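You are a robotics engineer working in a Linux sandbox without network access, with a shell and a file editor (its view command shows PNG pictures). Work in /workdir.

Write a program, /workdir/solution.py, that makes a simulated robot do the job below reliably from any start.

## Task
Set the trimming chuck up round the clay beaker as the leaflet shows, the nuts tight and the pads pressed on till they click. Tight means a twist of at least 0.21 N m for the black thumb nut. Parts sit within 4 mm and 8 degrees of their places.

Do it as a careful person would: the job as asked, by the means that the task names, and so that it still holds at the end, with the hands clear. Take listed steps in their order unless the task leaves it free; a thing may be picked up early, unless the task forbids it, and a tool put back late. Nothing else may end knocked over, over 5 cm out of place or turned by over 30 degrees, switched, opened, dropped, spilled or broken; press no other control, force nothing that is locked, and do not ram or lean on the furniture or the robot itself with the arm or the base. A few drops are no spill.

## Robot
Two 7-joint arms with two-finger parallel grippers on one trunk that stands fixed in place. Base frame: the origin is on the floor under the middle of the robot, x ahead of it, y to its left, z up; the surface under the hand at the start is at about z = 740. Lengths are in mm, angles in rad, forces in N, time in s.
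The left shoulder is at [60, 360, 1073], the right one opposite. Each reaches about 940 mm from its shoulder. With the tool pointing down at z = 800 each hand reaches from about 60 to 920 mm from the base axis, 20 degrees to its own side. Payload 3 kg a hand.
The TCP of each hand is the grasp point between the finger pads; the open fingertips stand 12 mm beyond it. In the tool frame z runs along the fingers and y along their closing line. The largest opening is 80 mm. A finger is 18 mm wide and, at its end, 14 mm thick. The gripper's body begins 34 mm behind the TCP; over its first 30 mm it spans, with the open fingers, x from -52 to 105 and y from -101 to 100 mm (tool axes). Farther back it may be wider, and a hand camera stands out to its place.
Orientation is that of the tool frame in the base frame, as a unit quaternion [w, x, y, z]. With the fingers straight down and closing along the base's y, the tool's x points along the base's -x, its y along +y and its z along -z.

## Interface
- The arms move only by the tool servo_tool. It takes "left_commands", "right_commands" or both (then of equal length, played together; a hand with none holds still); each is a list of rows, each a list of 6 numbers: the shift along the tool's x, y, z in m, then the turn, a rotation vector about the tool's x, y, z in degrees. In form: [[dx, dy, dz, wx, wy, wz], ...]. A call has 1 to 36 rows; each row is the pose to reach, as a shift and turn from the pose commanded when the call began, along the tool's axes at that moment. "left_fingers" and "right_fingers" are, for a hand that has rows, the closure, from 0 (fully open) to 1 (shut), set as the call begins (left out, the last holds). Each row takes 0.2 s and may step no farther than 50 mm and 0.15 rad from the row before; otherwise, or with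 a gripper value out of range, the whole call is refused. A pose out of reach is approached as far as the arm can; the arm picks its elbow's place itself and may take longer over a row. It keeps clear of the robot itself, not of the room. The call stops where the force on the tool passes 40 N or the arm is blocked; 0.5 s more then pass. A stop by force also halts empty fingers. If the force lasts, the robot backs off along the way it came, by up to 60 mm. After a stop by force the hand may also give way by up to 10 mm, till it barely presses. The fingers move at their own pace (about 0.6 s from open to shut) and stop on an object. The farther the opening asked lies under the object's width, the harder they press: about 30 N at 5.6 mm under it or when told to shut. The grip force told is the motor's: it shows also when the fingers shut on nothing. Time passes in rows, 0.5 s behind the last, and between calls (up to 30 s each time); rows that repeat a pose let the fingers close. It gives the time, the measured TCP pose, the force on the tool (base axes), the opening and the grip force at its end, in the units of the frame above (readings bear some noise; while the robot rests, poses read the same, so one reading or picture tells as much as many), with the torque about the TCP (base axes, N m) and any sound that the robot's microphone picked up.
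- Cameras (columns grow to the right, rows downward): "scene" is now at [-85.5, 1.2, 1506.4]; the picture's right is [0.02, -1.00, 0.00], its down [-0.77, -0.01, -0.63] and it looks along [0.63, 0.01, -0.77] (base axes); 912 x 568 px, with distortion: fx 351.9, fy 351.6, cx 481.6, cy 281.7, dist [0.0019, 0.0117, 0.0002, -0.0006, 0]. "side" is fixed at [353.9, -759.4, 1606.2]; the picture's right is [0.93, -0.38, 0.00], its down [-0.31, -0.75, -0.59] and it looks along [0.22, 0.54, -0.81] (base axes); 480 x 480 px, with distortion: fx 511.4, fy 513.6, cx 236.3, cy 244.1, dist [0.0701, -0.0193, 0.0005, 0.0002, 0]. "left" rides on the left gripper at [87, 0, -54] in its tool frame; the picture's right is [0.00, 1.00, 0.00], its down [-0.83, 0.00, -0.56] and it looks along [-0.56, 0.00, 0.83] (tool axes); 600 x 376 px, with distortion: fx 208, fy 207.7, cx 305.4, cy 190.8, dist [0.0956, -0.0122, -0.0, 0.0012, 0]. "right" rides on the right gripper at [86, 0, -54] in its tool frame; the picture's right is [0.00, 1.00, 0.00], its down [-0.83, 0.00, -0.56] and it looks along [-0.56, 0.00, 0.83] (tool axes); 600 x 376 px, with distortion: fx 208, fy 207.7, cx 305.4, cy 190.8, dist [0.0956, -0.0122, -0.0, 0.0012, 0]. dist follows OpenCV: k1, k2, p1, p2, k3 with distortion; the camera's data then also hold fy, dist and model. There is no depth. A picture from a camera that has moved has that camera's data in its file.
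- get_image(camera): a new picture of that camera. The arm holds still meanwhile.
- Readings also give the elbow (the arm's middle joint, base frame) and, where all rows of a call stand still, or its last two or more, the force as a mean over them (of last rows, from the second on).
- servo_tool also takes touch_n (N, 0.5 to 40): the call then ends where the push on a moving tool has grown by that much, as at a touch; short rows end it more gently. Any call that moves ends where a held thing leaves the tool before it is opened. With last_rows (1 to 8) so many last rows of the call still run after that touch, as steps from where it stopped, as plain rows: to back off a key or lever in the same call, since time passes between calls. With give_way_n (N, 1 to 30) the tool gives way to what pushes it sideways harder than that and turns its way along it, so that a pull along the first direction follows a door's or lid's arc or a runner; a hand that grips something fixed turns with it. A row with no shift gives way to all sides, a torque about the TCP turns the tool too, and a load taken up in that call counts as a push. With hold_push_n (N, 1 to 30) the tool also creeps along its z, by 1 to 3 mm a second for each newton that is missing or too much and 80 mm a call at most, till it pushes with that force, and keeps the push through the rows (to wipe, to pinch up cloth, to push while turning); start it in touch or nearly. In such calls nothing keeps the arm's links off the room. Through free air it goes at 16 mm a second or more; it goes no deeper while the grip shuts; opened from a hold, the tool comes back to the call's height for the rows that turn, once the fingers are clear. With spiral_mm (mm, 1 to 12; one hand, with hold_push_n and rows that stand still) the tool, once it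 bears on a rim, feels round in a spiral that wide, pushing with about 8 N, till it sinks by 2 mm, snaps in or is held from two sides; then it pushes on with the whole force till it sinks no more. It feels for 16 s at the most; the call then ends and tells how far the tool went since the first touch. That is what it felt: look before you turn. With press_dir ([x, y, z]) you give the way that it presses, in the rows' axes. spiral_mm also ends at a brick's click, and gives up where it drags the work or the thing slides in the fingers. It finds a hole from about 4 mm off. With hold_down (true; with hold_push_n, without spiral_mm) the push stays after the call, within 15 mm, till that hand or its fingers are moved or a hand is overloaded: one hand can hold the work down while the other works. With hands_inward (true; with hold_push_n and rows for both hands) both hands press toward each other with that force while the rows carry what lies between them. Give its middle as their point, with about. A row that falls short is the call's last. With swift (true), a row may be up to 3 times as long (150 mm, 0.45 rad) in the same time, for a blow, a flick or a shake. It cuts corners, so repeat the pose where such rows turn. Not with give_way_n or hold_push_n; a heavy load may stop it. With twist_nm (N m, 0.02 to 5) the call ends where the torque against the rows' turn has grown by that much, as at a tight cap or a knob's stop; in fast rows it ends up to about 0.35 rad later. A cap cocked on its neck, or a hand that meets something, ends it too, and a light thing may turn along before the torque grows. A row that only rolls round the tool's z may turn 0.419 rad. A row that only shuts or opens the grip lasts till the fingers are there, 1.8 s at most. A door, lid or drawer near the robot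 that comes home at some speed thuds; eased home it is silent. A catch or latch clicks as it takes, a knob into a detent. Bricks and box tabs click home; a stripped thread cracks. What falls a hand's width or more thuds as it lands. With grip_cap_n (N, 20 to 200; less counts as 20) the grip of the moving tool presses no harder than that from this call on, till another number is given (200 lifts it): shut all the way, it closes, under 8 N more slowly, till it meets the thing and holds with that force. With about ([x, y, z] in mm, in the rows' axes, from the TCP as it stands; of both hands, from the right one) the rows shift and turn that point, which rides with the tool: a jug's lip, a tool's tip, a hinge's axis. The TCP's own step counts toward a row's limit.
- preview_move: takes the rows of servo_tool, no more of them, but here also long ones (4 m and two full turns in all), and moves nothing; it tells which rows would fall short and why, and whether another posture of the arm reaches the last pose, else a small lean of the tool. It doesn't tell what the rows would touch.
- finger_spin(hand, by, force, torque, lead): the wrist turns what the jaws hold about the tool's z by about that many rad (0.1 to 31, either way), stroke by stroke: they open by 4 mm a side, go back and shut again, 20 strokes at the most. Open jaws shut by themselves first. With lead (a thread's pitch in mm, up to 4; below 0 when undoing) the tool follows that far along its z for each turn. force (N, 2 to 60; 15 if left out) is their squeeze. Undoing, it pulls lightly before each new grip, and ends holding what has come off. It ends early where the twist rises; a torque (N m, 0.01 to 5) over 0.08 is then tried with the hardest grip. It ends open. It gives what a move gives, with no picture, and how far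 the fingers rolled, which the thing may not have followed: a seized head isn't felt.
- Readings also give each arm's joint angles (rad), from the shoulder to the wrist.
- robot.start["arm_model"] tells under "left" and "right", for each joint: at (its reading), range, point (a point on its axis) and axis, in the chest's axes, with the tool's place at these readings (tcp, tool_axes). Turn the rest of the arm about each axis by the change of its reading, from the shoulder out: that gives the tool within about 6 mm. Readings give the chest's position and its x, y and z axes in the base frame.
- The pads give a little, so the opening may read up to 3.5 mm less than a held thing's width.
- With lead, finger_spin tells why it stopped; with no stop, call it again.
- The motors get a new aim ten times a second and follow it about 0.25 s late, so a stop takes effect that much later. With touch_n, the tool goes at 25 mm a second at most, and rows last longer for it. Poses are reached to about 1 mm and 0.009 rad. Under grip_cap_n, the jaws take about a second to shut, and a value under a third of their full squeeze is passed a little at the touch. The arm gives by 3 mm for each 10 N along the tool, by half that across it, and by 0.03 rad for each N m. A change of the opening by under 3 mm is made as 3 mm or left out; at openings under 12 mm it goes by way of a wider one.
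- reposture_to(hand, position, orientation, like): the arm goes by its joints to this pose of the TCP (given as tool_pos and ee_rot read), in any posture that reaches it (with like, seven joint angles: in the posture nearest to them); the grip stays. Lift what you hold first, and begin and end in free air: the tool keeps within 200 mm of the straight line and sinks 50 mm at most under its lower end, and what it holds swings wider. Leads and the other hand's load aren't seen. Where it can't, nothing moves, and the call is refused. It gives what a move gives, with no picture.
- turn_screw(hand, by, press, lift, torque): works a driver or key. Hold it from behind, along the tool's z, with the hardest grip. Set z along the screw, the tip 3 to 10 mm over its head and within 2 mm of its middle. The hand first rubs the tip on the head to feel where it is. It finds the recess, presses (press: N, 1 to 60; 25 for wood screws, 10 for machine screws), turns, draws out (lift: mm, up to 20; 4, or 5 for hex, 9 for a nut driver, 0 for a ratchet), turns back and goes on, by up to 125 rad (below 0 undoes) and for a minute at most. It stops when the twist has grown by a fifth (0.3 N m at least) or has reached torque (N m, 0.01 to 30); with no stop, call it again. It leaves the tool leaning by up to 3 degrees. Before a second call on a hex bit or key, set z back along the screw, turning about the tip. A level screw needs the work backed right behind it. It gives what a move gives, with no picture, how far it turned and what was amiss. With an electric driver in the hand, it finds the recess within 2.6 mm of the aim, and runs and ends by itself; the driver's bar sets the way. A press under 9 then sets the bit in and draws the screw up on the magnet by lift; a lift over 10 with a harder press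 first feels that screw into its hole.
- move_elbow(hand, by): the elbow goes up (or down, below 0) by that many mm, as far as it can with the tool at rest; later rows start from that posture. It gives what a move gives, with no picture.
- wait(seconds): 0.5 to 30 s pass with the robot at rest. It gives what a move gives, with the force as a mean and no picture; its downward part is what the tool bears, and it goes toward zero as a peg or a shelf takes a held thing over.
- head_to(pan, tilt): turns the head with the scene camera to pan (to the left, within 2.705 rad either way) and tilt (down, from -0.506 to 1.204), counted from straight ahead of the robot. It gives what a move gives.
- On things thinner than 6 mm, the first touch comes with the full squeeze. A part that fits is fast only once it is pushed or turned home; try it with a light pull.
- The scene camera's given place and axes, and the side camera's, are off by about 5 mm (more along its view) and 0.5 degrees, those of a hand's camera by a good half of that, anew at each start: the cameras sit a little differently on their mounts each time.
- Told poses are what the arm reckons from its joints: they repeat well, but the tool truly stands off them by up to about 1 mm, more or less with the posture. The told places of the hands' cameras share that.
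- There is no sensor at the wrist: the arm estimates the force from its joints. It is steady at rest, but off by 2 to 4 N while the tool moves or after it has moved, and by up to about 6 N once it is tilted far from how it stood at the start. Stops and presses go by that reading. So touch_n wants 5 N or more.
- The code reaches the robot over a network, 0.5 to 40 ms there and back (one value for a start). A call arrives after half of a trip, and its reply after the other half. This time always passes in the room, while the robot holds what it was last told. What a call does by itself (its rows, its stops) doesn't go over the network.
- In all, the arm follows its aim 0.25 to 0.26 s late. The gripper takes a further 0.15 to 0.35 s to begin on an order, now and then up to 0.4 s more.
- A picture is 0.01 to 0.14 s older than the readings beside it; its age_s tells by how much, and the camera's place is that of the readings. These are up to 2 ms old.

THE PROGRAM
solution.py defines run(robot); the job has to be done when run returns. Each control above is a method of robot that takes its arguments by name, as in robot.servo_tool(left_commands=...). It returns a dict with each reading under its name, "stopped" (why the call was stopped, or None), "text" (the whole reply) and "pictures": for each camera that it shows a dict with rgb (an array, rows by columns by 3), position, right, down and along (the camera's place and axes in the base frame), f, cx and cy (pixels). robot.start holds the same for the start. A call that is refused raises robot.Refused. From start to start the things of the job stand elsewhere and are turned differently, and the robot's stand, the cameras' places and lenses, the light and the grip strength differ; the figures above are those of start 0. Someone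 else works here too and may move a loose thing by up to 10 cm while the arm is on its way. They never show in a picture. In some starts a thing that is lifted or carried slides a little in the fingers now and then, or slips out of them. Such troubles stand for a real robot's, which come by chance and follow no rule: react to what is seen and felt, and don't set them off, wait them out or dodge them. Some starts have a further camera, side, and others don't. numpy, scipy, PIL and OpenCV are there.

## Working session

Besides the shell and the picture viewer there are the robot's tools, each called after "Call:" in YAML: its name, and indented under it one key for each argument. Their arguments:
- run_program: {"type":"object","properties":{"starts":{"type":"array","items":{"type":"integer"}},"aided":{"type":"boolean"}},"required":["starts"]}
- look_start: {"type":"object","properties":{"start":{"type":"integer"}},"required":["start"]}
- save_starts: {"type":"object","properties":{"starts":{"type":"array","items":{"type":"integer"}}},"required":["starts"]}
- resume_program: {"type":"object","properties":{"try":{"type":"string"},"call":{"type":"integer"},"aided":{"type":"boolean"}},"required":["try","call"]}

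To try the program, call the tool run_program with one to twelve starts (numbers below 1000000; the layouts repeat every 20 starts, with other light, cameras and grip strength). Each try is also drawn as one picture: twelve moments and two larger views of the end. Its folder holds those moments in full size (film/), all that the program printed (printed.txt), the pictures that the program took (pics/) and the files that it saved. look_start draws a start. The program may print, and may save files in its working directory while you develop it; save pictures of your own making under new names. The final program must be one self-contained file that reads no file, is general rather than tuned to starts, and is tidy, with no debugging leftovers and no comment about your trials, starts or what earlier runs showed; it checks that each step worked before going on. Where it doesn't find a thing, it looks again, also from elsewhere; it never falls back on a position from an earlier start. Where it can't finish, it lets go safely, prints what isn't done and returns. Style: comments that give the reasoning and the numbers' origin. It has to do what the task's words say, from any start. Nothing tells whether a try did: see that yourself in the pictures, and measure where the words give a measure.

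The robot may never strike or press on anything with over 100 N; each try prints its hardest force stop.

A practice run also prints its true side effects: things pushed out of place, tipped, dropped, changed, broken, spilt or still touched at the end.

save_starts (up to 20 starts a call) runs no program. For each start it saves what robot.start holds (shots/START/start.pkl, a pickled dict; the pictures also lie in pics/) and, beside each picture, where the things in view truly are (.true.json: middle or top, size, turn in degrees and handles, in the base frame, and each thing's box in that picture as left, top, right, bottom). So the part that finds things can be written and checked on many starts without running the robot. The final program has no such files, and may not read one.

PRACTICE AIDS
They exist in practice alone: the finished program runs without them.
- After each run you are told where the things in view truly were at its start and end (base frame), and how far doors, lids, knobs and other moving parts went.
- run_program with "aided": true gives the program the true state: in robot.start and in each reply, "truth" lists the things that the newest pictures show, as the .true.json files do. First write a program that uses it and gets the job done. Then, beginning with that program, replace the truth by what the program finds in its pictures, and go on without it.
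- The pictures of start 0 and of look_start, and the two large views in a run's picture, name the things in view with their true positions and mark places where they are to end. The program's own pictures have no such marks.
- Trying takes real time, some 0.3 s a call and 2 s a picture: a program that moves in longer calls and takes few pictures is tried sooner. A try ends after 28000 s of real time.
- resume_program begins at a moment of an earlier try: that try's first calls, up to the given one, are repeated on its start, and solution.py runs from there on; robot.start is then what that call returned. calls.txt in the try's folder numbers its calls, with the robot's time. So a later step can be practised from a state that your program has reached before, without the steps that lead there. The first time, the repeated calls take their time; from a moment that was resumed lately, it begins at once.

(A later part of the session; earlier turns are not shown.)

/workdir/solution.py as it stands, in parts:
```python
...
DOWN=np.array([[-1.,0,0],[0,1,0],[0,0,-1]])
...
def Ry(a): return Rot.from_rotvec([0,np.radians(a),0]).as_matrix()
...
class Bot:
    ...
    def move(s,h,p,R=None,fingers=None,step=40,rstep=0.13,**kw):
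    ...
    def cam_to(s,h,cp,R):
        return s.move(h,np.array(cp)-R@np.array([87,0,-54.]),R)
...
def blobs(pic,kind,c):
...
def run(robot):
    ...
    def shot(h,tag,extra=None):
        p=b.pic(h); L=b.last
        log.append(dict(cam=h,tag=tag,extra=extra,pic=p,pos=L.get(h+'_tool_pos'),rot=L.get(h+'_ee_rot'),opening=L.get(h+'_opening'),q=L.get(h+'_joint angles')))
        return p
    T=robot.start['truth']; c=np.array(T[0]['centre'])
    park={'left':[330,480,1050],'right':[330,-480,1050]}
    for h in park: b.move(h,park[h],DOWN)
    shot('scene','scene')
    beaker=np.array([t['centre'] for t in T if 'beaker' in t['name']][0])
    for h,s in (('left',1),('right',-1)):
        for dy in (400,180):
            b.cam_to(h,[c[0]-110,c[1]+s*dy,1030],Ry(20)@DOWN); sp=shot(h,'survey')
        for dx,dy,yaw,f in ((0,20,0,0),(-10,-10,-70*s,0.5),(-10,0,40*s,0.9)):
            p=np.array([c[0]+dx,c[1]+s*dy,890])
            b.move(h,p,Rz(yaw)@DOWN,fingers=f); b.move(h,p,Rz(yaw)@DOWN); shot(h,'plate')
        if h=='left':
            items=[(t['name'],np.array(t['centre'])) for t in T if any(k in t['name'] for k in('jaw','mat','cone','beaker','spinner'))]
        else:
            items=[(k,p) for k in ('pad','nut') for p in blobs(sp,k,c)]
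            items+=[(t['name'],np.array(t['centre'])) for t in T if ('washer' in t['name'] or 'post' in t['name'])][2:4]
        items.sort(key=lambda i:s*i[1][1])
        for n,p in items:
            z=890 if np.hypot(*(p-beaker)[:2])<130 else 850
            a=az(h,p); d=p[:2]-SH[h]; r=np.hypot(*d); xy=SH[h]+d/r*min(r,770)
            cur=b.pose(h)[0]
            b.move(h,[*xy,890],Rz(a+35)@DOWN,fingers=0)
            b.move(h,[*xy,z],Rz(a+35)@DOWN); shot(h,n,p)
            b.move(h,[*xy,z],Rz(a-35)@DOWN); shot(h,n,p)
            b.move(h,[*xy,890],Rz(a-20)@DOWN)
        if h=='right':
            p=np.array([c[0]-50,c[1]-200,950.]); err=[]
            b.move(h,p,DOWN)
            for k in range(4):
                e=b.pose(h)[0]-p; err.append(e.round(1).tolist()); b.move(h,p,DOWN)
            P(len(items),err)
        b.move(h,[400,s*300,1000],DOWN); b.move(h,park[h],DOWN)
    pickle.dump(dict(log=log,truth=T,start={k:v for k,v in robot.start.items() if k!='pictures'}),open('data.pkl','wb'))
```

View /workdir/tmp/a.png

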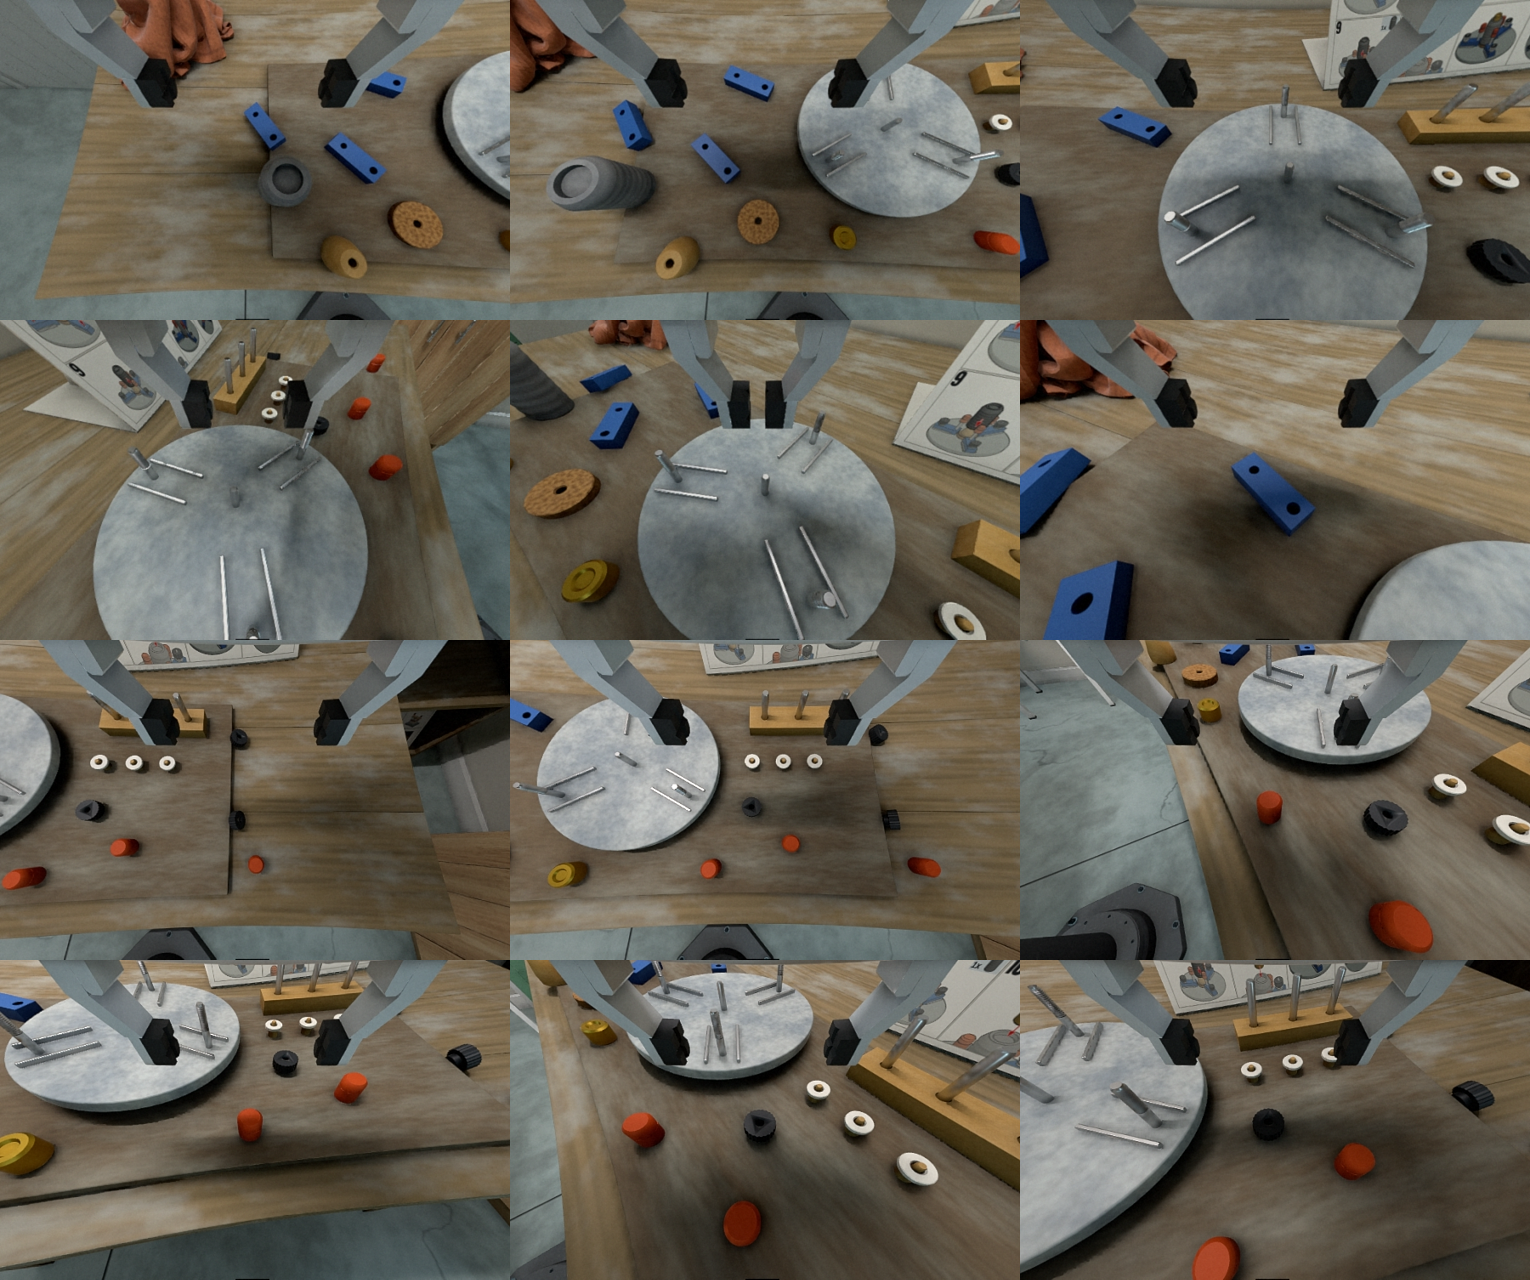

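```bash
cd /workdir
python3 - <<'EOF'
s=open('/workdir/solution.py').read()
s=s.replace("""        for dy in (400,180):
            b.cam_to(h,[c[0]-110,c[1]+s*dy,1030],Ry(20)@DOWN); sp=shot(h,'survey')""","""        sps=[]
        for dx,dy in ((-60,380),(-100,170)):
            b.cam_to(h,[c[0]+dx,c[1]+s*dy,1030],Ry(20)@DOWN); sps.append(shot(h,'survey'))""")
s=s.replace("""            items=[(k,p) for k in ('pad','nut') for p in blobs(sp,k,c)]""","""            items=[]
            for k in ('pad','nut'):
                for sp in sps:
                    for p in blobs(sp,k,c):
                        if all(np.hypot(*(p-q)[:2])>28 for _,q in items): items.append((k,p))""")
s=s[:s.index("        if h=='right':\n            p=np")]+s[s.index("        b.move(h,[400,s*300"):]
open('/workdir/solution.py','w').write(s); open('/workdir/collect.py','w').write(s)
EOF
```

```text
(no output)
```

Call:
run_program:
  starts: [2,3,4,5,6,7,8,9,10]
  aided: true

```text
start 2: the program ran to its end; ended at 139 s after 123 calls; force stops 0; side effects: none; picture: runs/007_start2/film.png
truly, at the start (base frame, mm): chuck plate middle [615.0, 25.0, 789.0], turned -90.0 degrees; chuck jaw middle [752.0, 312.0, 761.0], turned 84.0 degrees; nylon washer middle [630.0, -145.0, 766.0], turned -90.0 degrees; steel chuck post middle [705.0, -165.0, 787.0], turned -90.0 degrees; chuck jaw middle [568.0, 261.0, 761.0], turned 148.0 degrees; nylon washer middle [630.0, -195.0, 766.0], turned -90.0 degrees; steel chuck post middle [705.0, -220.0, 787.0], turned -90.0 degrees; chuck jaw middle [666.0, 350.0, 761.0], turned -20.0 degrees; nylon washer middle [630.0, -245.0, 766.0], turned -90.0 degrees; steel chuck post middle [705.0, -275.0, 787.0], turned -90.0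 degrees; cork mat middle [485.0, 205.0, 758.0], turned -90.0 degrees; wooden centring cone middle [537.0, 351.0, 771.0], turned 75.0 degrees; upturned clay beaker middle [454.0, 367.0, 796.0], turned 21.0 degrees; brass trimming spinner middle [455.0, 71.0, 762.0], turned -105.0 degrees; black thumb nut middle [574.0, -147.0, 760.0], turned 169.0 degrees; rubber pad middle [480.0, -145.0, 765.0], turned 90.0 degrees
truly, at the end (base frame, mm): chuck plate middle [615.0, 25.0, 789.0], turned -90.0 degrees; chuck jaw middle [752.0, 312.0, 761.0], turned 84.0 degrees; nylon washer middle [630.0, -145.0, 766.0], turned -90.0 degrees; steel chuck post middle [705.0, -165.0, 787.0], turned -90.0 degrees; chuck jaw middle [568.0, 261.0, 761.0], turned 148.0 degrees; nylon washer middle [630.0, -195.0, 766.0], turned -90.0 degrees; steel chuck post middle [705.0, -220.0, 787.0], turned -90.0 degrees; chuck jaw middle [666.0, 350.0, 761.0], turned -20.0 degrees; nylon washer middle [630.0, -245.0, 766.0], turned -90.0 degrees; steel chuck post middle [705.0, -275.0, 787.0], turned -90.0 degrees; cork mat middle [485.0, 205.0, 758.0], turned -90.0 degrees; wooden centring cone middle [537.0, 351.0, 771.0], turned 75.0 degrees; upturned clay beaker middle [454.0, 367.0, 796.0], turned 21.0 degrees; brass trimming spinner middle [455.0, 71.0, 762.0], turned -105.0 degrees; black thumb nut middle [574.0, -147.0, 760.0], turned 169.0 degrees; rubber pad middle [480.0, -145.0, 765.0], turned 90.0 degrees

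start 3: the program ran to its end; ended at 146 s after 129 calls; force stops 0; side effects: none; picture: runs/007_start3/film.png
truly, at the start (base frame, mm): chuck plate middle [665.0, 25.0, 789.0], turned -90.0 degrees; chuck jaw middle [791.0, 237.0, 761.0], turned 84.0 degrees; nylon washer middle [680.0, -145.0, 766.0], turned -90.0 degrees; steel chuck post middle [755.0, -165.0, 787.0], turned -90.0 degrees; chuck jaw middle [737.0, 274.0, 761.0], turned 97.0 degrees; nylon washer middle [680.0, -195.0, 766.0], turned -90.0 degrees; steel chuck post middle [755.0, -220.0, 787.0], turned -90.0 degrees; chuck jaw middle [665.0, 428.0, 749.0], turned -2.0 degrees; nylon washer middle [680.0, -245.0, 766.0], turned -90.0 degrees; steel chuck post middle [755.0, -275.0, 787.0], turned -90.0 degrees; cork mat middle [474.0, 215.0, 755.0], turned 0.0 degrees; wooden centring cone middle [516.0, 302.0, 771.0], turned 123.0 degrees; upturned clay beaker middle [504.0, 380.0, 796.0], turned 177.0 degrees; brass trimming spinner middle [520.0, 110.0, 762.0], turned -90.0 degrees; black thumb nut middle [515.0, 53.0, 760.0], turned 3.0 degrees; rubber pad middle [506.0, -103.0, 765.0], turned 14.0 degrees
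truly, at the end (base frame, mm): chuck plate middle [665.0, 25.0, 789.0], turned -90.0 degrees; chuck jaw middle [791.0, 237.0, 761.0], turned 84.0 degrees; nylon washer middle [680.0, -145.0, 766.0], turned -90.0 degrees; steel chuck post middle [755.0, -165.0, 787.0], turned -90.0 degrees; chuck jaw middle [737.0, 274.0, 761.0], turned 97.0 degrees; nylon washer middle [680.0, -195.0, 766.0], turned -90.0 degrees; steel chuck post middle [755.0, -220.0, 787.0], turned -90.0 degrees; chuck jaw middle [665.0, 428.0, 749.0], turned -2.0 degrees; nylon washer middle [680.0, -245.0, 766.0], turned -90.0 degrees; steel chuck post middle [755.0, -275.0, 787.0], turned -90.0 degrees; cork mat middle [474.0, 215.0, 755.0], turned 0.0 degrees; wooden centring cone middle [516.0, 302.0, 771.0], turned 123.0 degrees; upturned clay beaker middle [504.0, 380.0, 796.0], turned 177.0 degrees; brass trimming spinner middle [520.0, 110.0, 762.0], turned -90.0 degrees; black thumb nut middle [515.0, 53.0, 760.0], turned 3.0 degrees; rubber pad middle [506.0, -103.0, 765.0], turned 14.0 degrees

start 4: the program ran to its end; ended at 141 s after 123 calls; force stops 0; side effects: none; picture: runs/007_start4/film.png
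truly, at the start (base frame, mm): chuck plate middle [615.0, -25.0, 789.0], turned -90.0 degrees; chuck jaw middle [566.0, 167.0, 761.0], turned 116.0 degrees; nylon washer middle [630.0, -195.0, 766.0], turned -90.0 degrees; steel chuck post middle [705.0, -215.0, 787.0], turned -90.0 degrees; chuck jaw middle [468.0, 325.0, 761.0], turned -99.0 degrees; nylon washer middle [630.0, -245.0, 766.0], turned -90.0 degrees; steel chuck post middle [705.0, -270.0, 787.0], turned -90.0 degrees; chuck jaw middle [608.0, 281.0, 761.0], turned -94.0 degrees; nylon washer middle [630.0, -295.0, 766.0], turned -90.0 degrees; steel chuck post middle [705.0, -325.0, 787.0], turned -90.0 degrees; cork mat middle [485.0, 155.0, 758.0], turned -90.0 degrees; wooden centring cone middle [681.0, 252.0, 771.0], turned -28.0 degrees; upturned clay beaker middle [542.0, 384.0, 784.0], turned -173.0 degrees; brass trimming spinner middle [458.0, 52.0, 762.0], turned 163.0 degrees; black thumb nut middle [555.0, -195.0, 760.0], turned 90.0 degrees; rubber pad middle [480.0, -195.0, 765.0], turned 90.0 degrees
truly, at the end (base frame, mm): chuck plate middle [615.0, -25.0, 789.0], turned -90.0 degrees; chuck jaw middle [566.0, 167.0, 761.0], turned 116.0 degrees; nylon washer middle [630.0, -195.0, 766.0], turned -90.0 degrees; steel chuck post middle [705.0, -215.0, 787.0], turned -90.0 degrees; chuck jaw middle [468.0, 325.0, 761.0], turned -99.0 degrees; nylon washer middle [630.0, -245.0, 766.0], turned -90.0 degrees; steel chuck post middle [705.0, -270.0, 787.0], turned -90.0 degrees; chuck jaw middle [608.0, 281.0, 761.0], turned -94.0 degrees; nylon washer middle [630.0, -295.0, 766.0], turned -90.0 degrees; steel chuck post middle [705.0, -325.0, 787.0], turned -90.0 degrees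; cork mat middle [485.0, 155.0, 758.0], turned -90.0 degrees; wooden centring cone middle [681.0, 252.0, 771.0], turned -28.0 degrees; upturned clay beaker middle [542.0, 384.0, 784.0], turned -173.0 degrees; brass trimming spinner middle [458.0, 52.0, 762.0], turned 163.0 degrees; black thumb nut middle [555.0, -195.0, 760.0], turned 90.0 degrees; rubber pad middle [480.0, -195.0, 765.0], turned 90.0 degrees

start 5: the program ran to its end; ended at 139 s after 123 calls; force stops 0; side effects: none; picture: runs/007_start5/film.png
truly, at the start (base frame, mm): chuck plate middle [515.0, -25.0, 789.0], turned -90.0 degrees; chuck jaw middle [586.0, 152.0, 761.0], turned 10.0 degrees; nylon washer middle [530.0, -195.0, 766.0], turned -90.0 degrees; steel chuck post middle [605.0, -215.0, 787.0], turned -90.0 degrees; chuck jaw middle [624.0, 231.0, 761.0], turned 103.0 degrees; nylon washer middle [530.0, -245.0, 766.0], turned -90.0 degrees; steel chuck post middle [605.0, -270.0, 787.0], turned -90.0 degrees; chuck jaw middle [538.0, 395.0, 749.0], turned 3.0 degrees; nylon washer middle [530.0, -295.0, 766.0], turned -90.0 degrees; steel chuck post middle [605.0, -325.0, 787.0], turned -90.0 degrees; cork mat middle [385.0, 155.0, 758.0], turned -90.0 degrees; wooden centring cone middle [616.0, 328.0, 771.0], turned -168.0 degrees; upturned clay beaker middle [416.0, 396.0, 784.0], turned 43.0 degrees; brass trimming spinner middle [370.0, 60.0, 762.0], turned -90.0 degrees; black thumb nut middle [422.0, -174.0, 760.0], turned 90.0 degrees; rubber pad middle [469.0, -175.0, 765.0], turned -138.0 degrees
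truly, at the end (base frame, mm): chuck plate middle [515.0, -25.0, 789.0], turned -90.0 degrees; chuck jaw middle [586.0, 152.0, 761.0], turned 10.0 degrees; nylon washer middle [530.0, -195.0, 766.0], turned -90.0 degrees; steel chuck post middle [605.0, -215.0, 787.0], turned -90.0 degrees; chuck jaw middle [624.0, 231.0, 761.0], turned 103.0 degrees; nylon washer middle [530.0, -245.0, 766.0], turned -90.0 degrees; steel chuck post middle [605.0, -270.0, 787.0], turned -90.0 degrees; chuck jaw middle [538.0, 395.0, 749.0], turned 3.0 degrees; nylon washer middle [530.0, -295.0, 766.0], turned -90.0 degrees; steel chuck post middle [605.0, -325.0, 787.0], turned -90.0 degrees; cork mat middle [385.0, 155.0, 758.0], turned -90.0 degrees; wooden centring cone middle [616.0, 328.0, 771.0], turned -168.0 degrees; upturned clay beaker middle [416.0, 396.0, 784.0], turned 43.0 degrees; brass trimming spinner middle [370.0, 60.0, 762.0], turned -90.0 degrees; black thumb nut middle [422.0, -174.0, 760.0], turned 90.0 degrees; rubber pad middle [469.0, -175.0, 765.0], turned -138.0 degrees

start 6: the program ran to its end; ended at 148 s after 123 calls; force stops 0; side effects: none; picture: runs/007_start6/film.png
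truly, at the start (base frame, mm): chuck plate middle [715.0, -25.0, 789.0], turned -90.0 degrees; chuck jaw middle [802.0, 147.0, 761.0], turned -159.0 degrees; nylon washer middle [730.0, -195.0, 766.0], turned -90.0 degrees; steel chuck post middle [805.0, -215.0, 787.0], turned -90.0 degrees; chuck jaw middle [711.0, 260.0, 761.0], turned -170.0 degrees; nylon washer middle [730.0, -245.0, 766.0], turned -90.0 degrees; steel chuck post middle [805.0, -270.0, 787.0], turned -90.0 degrees; chuck jaw middle [781.0, 313.0, 761.0], turned 171.0 degrees; nylon washer middle [730.0, -295.0, 766.0], turned -90.0 degrees; steel chuck post middle [805.0, -325.0, 787.0], turned -90.0 degrees; cork mat middle [610.0, 186.0, 758.0], turned 101.0 degrees; wooden centring cone middle [563.0, 336.0, 771.0], turned -97.0 degrees; upturned clay beaker middle [658.0, 382.0, 784.0], turned -107.0 degrees; brass trimming spinner middle [570.0, 60.0, 762.0], turned -90.0 degrees; black thumb nut middle [557.0, -125.0, 760.0], turned 56.0 degrees; rubber pad middle [564.0, -29.0, 765.0], turned 180.0 degrees
truly, at the end (base frame, mm): chuck plate middle [715.0, -25.0, 789.0], turned -90.0 degrees; chuck jaw middle [802.0, 147.0, 761.0], turned -159.0 degrees; nylon washer middle [730.0, -195.0, 766.0], turned -90.0 degrees; steel chuck post middle [805.0, -215.0, 787.0], turned -90.0 degrees; chuck jaw middle [711.0, 260.0, 761.0], turned -170.0 degrees; nylon washer middle [730.0, -245.0, 766.0], turned -90.0 degrees; steel chuck post middle [805.0, -270.0, 787.0], turned -90.0 degrees; chuck jaw middle [781.0, 313.0, 761.0], turned 171.0 degrees; nylon washer middle [730.0, -295.0, 766.0], turned -90.0 degrees; steel chuck post middle [805.0, -325.0, 787.0], turned -90.0 degrees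; cork mat middle [610.0, 186.0, 758.0], turned 101.0 degrees; wooden centring cone middle [563.0, 336.0, 771.0], turned -97.0 degrees; upturned clay beaker middle [658.0, 382.0, 784.0], turned -107.0 degrees; brass trimming spinner middle [570.0, 60.0, 762.0], turned -90.0 degrees; black thumb nut middle [557.0, -125.0, 760.0], turned 56.0 degrees; rubber pad middle [564.0, -29.0, 765.0], turned 180.0 degrees

start 7: the program ran to its end; ended at 143 s after 123 calls; force stops 0; side effects: none; picture: runs/007_start7/film.png
truly, at the start (base frame, mm): chuck plate middle [715.0, -75.0, 789.0], turned -90.0 degrees; chuck jaw middle [837.0, 130.0, 761.0], turned 120.0 degrees; nylon washer middle [730.0, -245.0, 766.0], turned -90.0 degrees; steel chuck post middle [805.0, -265.0, 787.0], turned -90.0 degrees; chuck jaw middle [687.0, 340.0, 749.0], turned -174.0 degrees; nylon washer middle [730.0, -295.0, 766.0], turned -90.0 degrees; steel chuck post middle [805.0, -320.0, 787.0], turned -90.0 degrees; chuck jaw middle [554.0, 280.0, 761.0], turned -9.0 degrees; nylon washer middle [730.0, -345.0, 766.0], turned -90.0 degrees; steel chuck post middle [805.0, -375.0, 787.0], turned -90.0 degrees; cork mat middle [585.0, 105.0, 758.0], turned -90.0 degrees; wooden centring cone middle [658.0, 151.0, 771.0], turned 111.0 degrees; upturned clay beaker middle [809.0, 363.0, 769.0], turned 3.0 degrees; brass trimming spinner middle [570.0, 10.0, 762.0], turned -90.0 degrees; black thumb nut middle [619.0, -236.0, 760.0], turned 90.0 degrees; rubber pad middle [640.0, -284.0, 765.0], turned -114.0 degrees
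truly, at the end (base frame, mm): chuck plate middle [715.0, -75.0, 789.0], turned -90.0 degrees; chuck jaw middle [837.0, 130.0, 761.0], turned 120.0 degrees; nylon washer middle [730.0, -245.0, 766.0], turned -90.0 degrees; steel chuck post middle [805.0, -265.0, 787.0], turned -90.0 degrees; chuck jaw middle [687.0, 340.0, 749.0], turned -174.0 degrees; nylon washer middle [730.0, -295.0, 766.0], turned -90.0 degrees; steel chuck post middle [805.0, -320.0, 787.0], turned -90.0 degrees; chuck jaw middle [554.0, 280.0, 761.0], turned -9.0 degrees; nylon washer middle [730.0, -345.0, 766.0], turned -90.0 degrees; steel chuck post middle [805.0, -375.0, 787.0], turned -90.0 degrees; cork mat middle [585.0, 105.0, 758.0], turned -90.0 degrees; wooden centring cone middle [658.0, 151.0, 771.0], turned 111.0 degrees; upturned clay beaker middle [809.0, 363.0, 769.0], turned 3.0 degrees; brass trimming spinner middle [570.0, 10.0, 762.0], turned -90.0 degrees; black thumb nut middle [619.0, -236.0, 760.0], turned 90.0 degrees; rubber pad middle [640.0, -284.0, 765.0], turned -114.0 degrees

start 8: the program ran to its end; ended at 147 s after 129 calls; force stops 0; side effects: none; picture: runs/007_start8/film.png
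truly, at the start (base frame, mm): chuck plate middle [615.0, 75.0, 789.0], turned -90.0 degrees; chuck jaw middle [741.0, 439.0, 761.0], turned -153.0 degrees; nylon washer middle [630.0, -95.0, 766.0], turned -90.0 degrees; steel chuck post middle [705.0, -115.0, 787.0], turned -90.0 degrees; chuck jaw middle [442.0, 360.0, 761.0], turned -18.0 degrees; nylon washer middle [630.0, -145.0, 766.0], turned -90.0 degrees; steel chuck post middle [705.0, -170.0, 787.0], turned -90.0 degrees; chuck jaw middle [640.0, 445.0, 761.0], turned -64.0 degrees; nylon washer middle [630.0, -195.0, 766.0], turned -90.0 degrees; steel chuck post middle [705.0, -225.0, 787.0], turned -90.0 degrees; cork mat middle [713.0, 256.0, 758.0], turned -163.0 degrees; wooden centring cone middle [557.0, 305.0, 771.0], turned 79.0 degrees; upturned clay beaker middle [473.0, 520.0, 769.0], turned -1.0 degrees; brass trimming spinner middle [470.0, 160.0, 762.0], turned -90.0 degrees; black thumb nut middle [534.0, -116.0, 760.0], turned 58.0 degrees; rubber pad middle [481.0, -124.0, 765.0], turned -107.0 degrees
truly, at the end (base frame, mm): chuck plate middle [615.0, 75.0, 789.0], turned -90.0 degrees; chuck jaw middle [741.0, 439.0, 761.0], turned -153.0 degrees; nylon washer middle [630.0, -95.0, 766.0], turned -90.0 degrees; steel chuck post middle [705.0, -115.0, 787.0], turned -90.0 degrees; chuck jaw middle [442.0, 360.0, 761.0], turned -18.0 degrees; nylon washer middle [630.0, -145.0, 766.0], turned -90.0 degrees; steel chuck post middle [705.0, -170.0, 787.0], turned -90.0 degrees; chuck jaw middle [640.0, 445.0, 761.0], turned -64.0 degrees; nylon washer middle [630.0, -195.0, 766.0], turned -90.0 degrees; steel chuck post middle [705.0, -225.0, 787.0], turned -90.0 degrees;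 cork mat middle [713.0, 256.0, 758.0], turned -163.0 degrees; wooden centring cone middle [557.0, 305.0, 771.0], turned 79.0 degrees; upturned clay beaker middle [473.0, 520.0, 769.0], turned -1.0 degrees; brass trimming spinner middle [470.0, 160.0, 762.0], turned -90.0 degrees; black thumb nut middle [534.0, -116.0, 760.0], turned 58.0 degrees; rubber pad middle [509.0, -199.0, 765.0], turned -106.0 degrees

start 9: the program ran to its end; ended at 137 s after 117 calls; force stops 0; side effects: none; picture: runs/007_start9/film.png
truly, at the start (base frame, mm): chuck plate middle [515.0, 25.0, 789.0], turned -90.0 degrees; chuck jaw middle [484.0, 226.0, 761.0], turned -9.0 degrees; nylon washer middle [530.0, -145.0, 766.0], turned -90.0 degrees; steel chuck post middle [605.0, -165.0, 787.0], turned -90.0 degrees; chuck jaw middle [603.0, 273.0, 761.0], turned 27.0 degrees; nylon washer middle [530.0, -195.0, 766.0], turned -90.0 degrees; steel chuck post middle [605.0, -220.0, 787.0], turned -90.0 degrees; chuck jaw middle [464.0, 392.0, 761.0], turned -165.0 degrees; nylon washer middle [530.0, -245.0, 766.0], turned -90.0 degrees; steel chuck post middle [605.0, -275.0, 787.0], turned -90.0 degrees; cork mat middle [328.0, 183.0, 756.0], turned -141.0 degrees; wooden centring cone middle [544.0, 417.0, 759.0], turned -172.0 degrees; upturned clay beaker middle [340.0, 300.0, 796.0], turned 59.0 degrees; brass trimming spinner middle [365.0, -24.0, 762.0], turned 171.0 degrees; black thumb nut middle [455.0, -145.0, 760.0], turned 90.0 degrees; rubber pad middle [380.0, -145.0, 765.0], turned 90.0 degrees
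truly, at the end (base frame, mm): chuck plate middle [515.0, 25.0, 789.0], turned -90.0 degrees; chuck jaw middle [484.0, 226.0, 761.0], turned -9.0 degrees; nylon washer middle [530.0, -145.0, 766.0], turned -90.0 degrees; steel chuck post middle [605.0, -165.0, 787.0], turned -90.0 degrees; chuck jaw middle [603.0, 273.0, 761.0], turned 27.0 degrees; nylon washer middle [530.0, -195.0, 766.0], turned -90.0 degrees; steel chuck post middle [605.0, -220.0, 787.0], turned -90.0 degrees; chuck jaw middle [464.0, 392.0, 761.0], turned -165.0 degrees; nylon washer middle [530.0, -245.0, 766.0], turned -90.0 degrees; steel chuck post middle [605.0, -275.0, 787.0], turned -90.0 degrees; cork mat middle [328.0, 183.0, 756.0], turned -141.0 degrees; wooden centring cone middle [544.0, 417.0, 759.0], turned -172.0 degrees; upturned clay beaker middle [340.0, 300.0, 796.0], turned 59.0 degrees; brass trimming spinner middle [365.0, -24.0, 762.0], turned 171.0 degrees; black thumb nut middle [455.0, -145.0, 760.0], turned 90.0 degrees; rubber pad middle [380.0, -145.0, 765.0], turned 90.0 degrees

start 10: the program ran to its end; ended at 149 s after 123 calls; force stops 0; side effects: none; picture: runs/007_start10/film.png
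truly, at the start (base frame, mm): chuck plate middle [665.0, 25.0, 789.0], turned -90.0 degrees; chuck jaw middle [639.0, 233.0, 761.0], turned -3.0 degrees; nylon washer middle [680.0, -145.0, 766.0], turned -90.0 degrees; steel chuck post middle [755.0, -165.0, 787.0], turned -90.0 degrees; chuck jaw middle [692.0, 310.0, 761.0], turned 120.0 degrees; nylon washer middle [680.0, -195.0, 766.0], turned -90.0 degrees; steel chuck post middle [755.0, -220.0, 787.0], turned -90.0 degrees; chuck jaw middle [660.0, 447.0, 749.0], turned 154.0 degrees; nylon washer middle [680.0, -245.0, 766.0], turned -90.0 degrees; steel chuck post middle [755.0, -275.0, 787.0], turned -90.0 degrees; cork mat middle [482.0, 219.0, 757.0], turned -172.0 degrees; wooden centring cone middle [580.0, 326.0, 771.0], turned 81.0 degrees; upturned clay beaker middle [558.0, 460.0, 769.0], turned -178.0 degrees; brass trimming spinner middle [520.0, 110.0, 762.0], turned -90.0 degrees; black thumb nut middle [630.0, -147.0, 760.0], turned -63.0 degrees; rubber pad middle [547.0, -146.0, 765.0], turned 175.0 degrees
truly, at the end (base frame, mm): chuck plate middle [665.0, 25.0, 789.0], turned -90.0 degrees; chuck jaw middle [639.0, 233.0, 761.0], turned -3.0 degrees; nylon washer middle [680.0, -145.0, 766.0], turned -90.0 degrees; steel chuck post middle [755.0, -165.0, 787.0], turned -90.0 degrees; chuck jaw middle [692.0, 310.0, 761.0], turned 120.0 degrees; nylon washer middle [680.0, -195.0, 766.0], turned -90.0 degrees; steel chuck post middle [755.0, -220.0, 787.0], turned -90.0 degrees; chuck jaw middle [660.0, 447.0, 749.0], turned 154.0 degrees; nylon washer middle [680.0, -245.0, 766.0], turned -90.0 degrees; steel chuck post middle [755.0, -275.0, 787.0], turned -90.0 degrees;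 cork mat middle [482.0, 219.0, 757.0], turned -172.0 degrees; wooden centring cone middle [580.0, 326.0, 771.0], turned 81.0 degrees; upturned clay beaker middle [558.0, 460.0, 769.0], turned -178.0 degrees; brass trimming spinner middle [520.0, 110.0, 762.0], turned -90.0 degrees; black thumb nut middle [630.0, -147.0, 760.0], turned -63.0 degrees; rubber pad middle [547.0, -146.0, 765.0], turned 175.0 degrees
```

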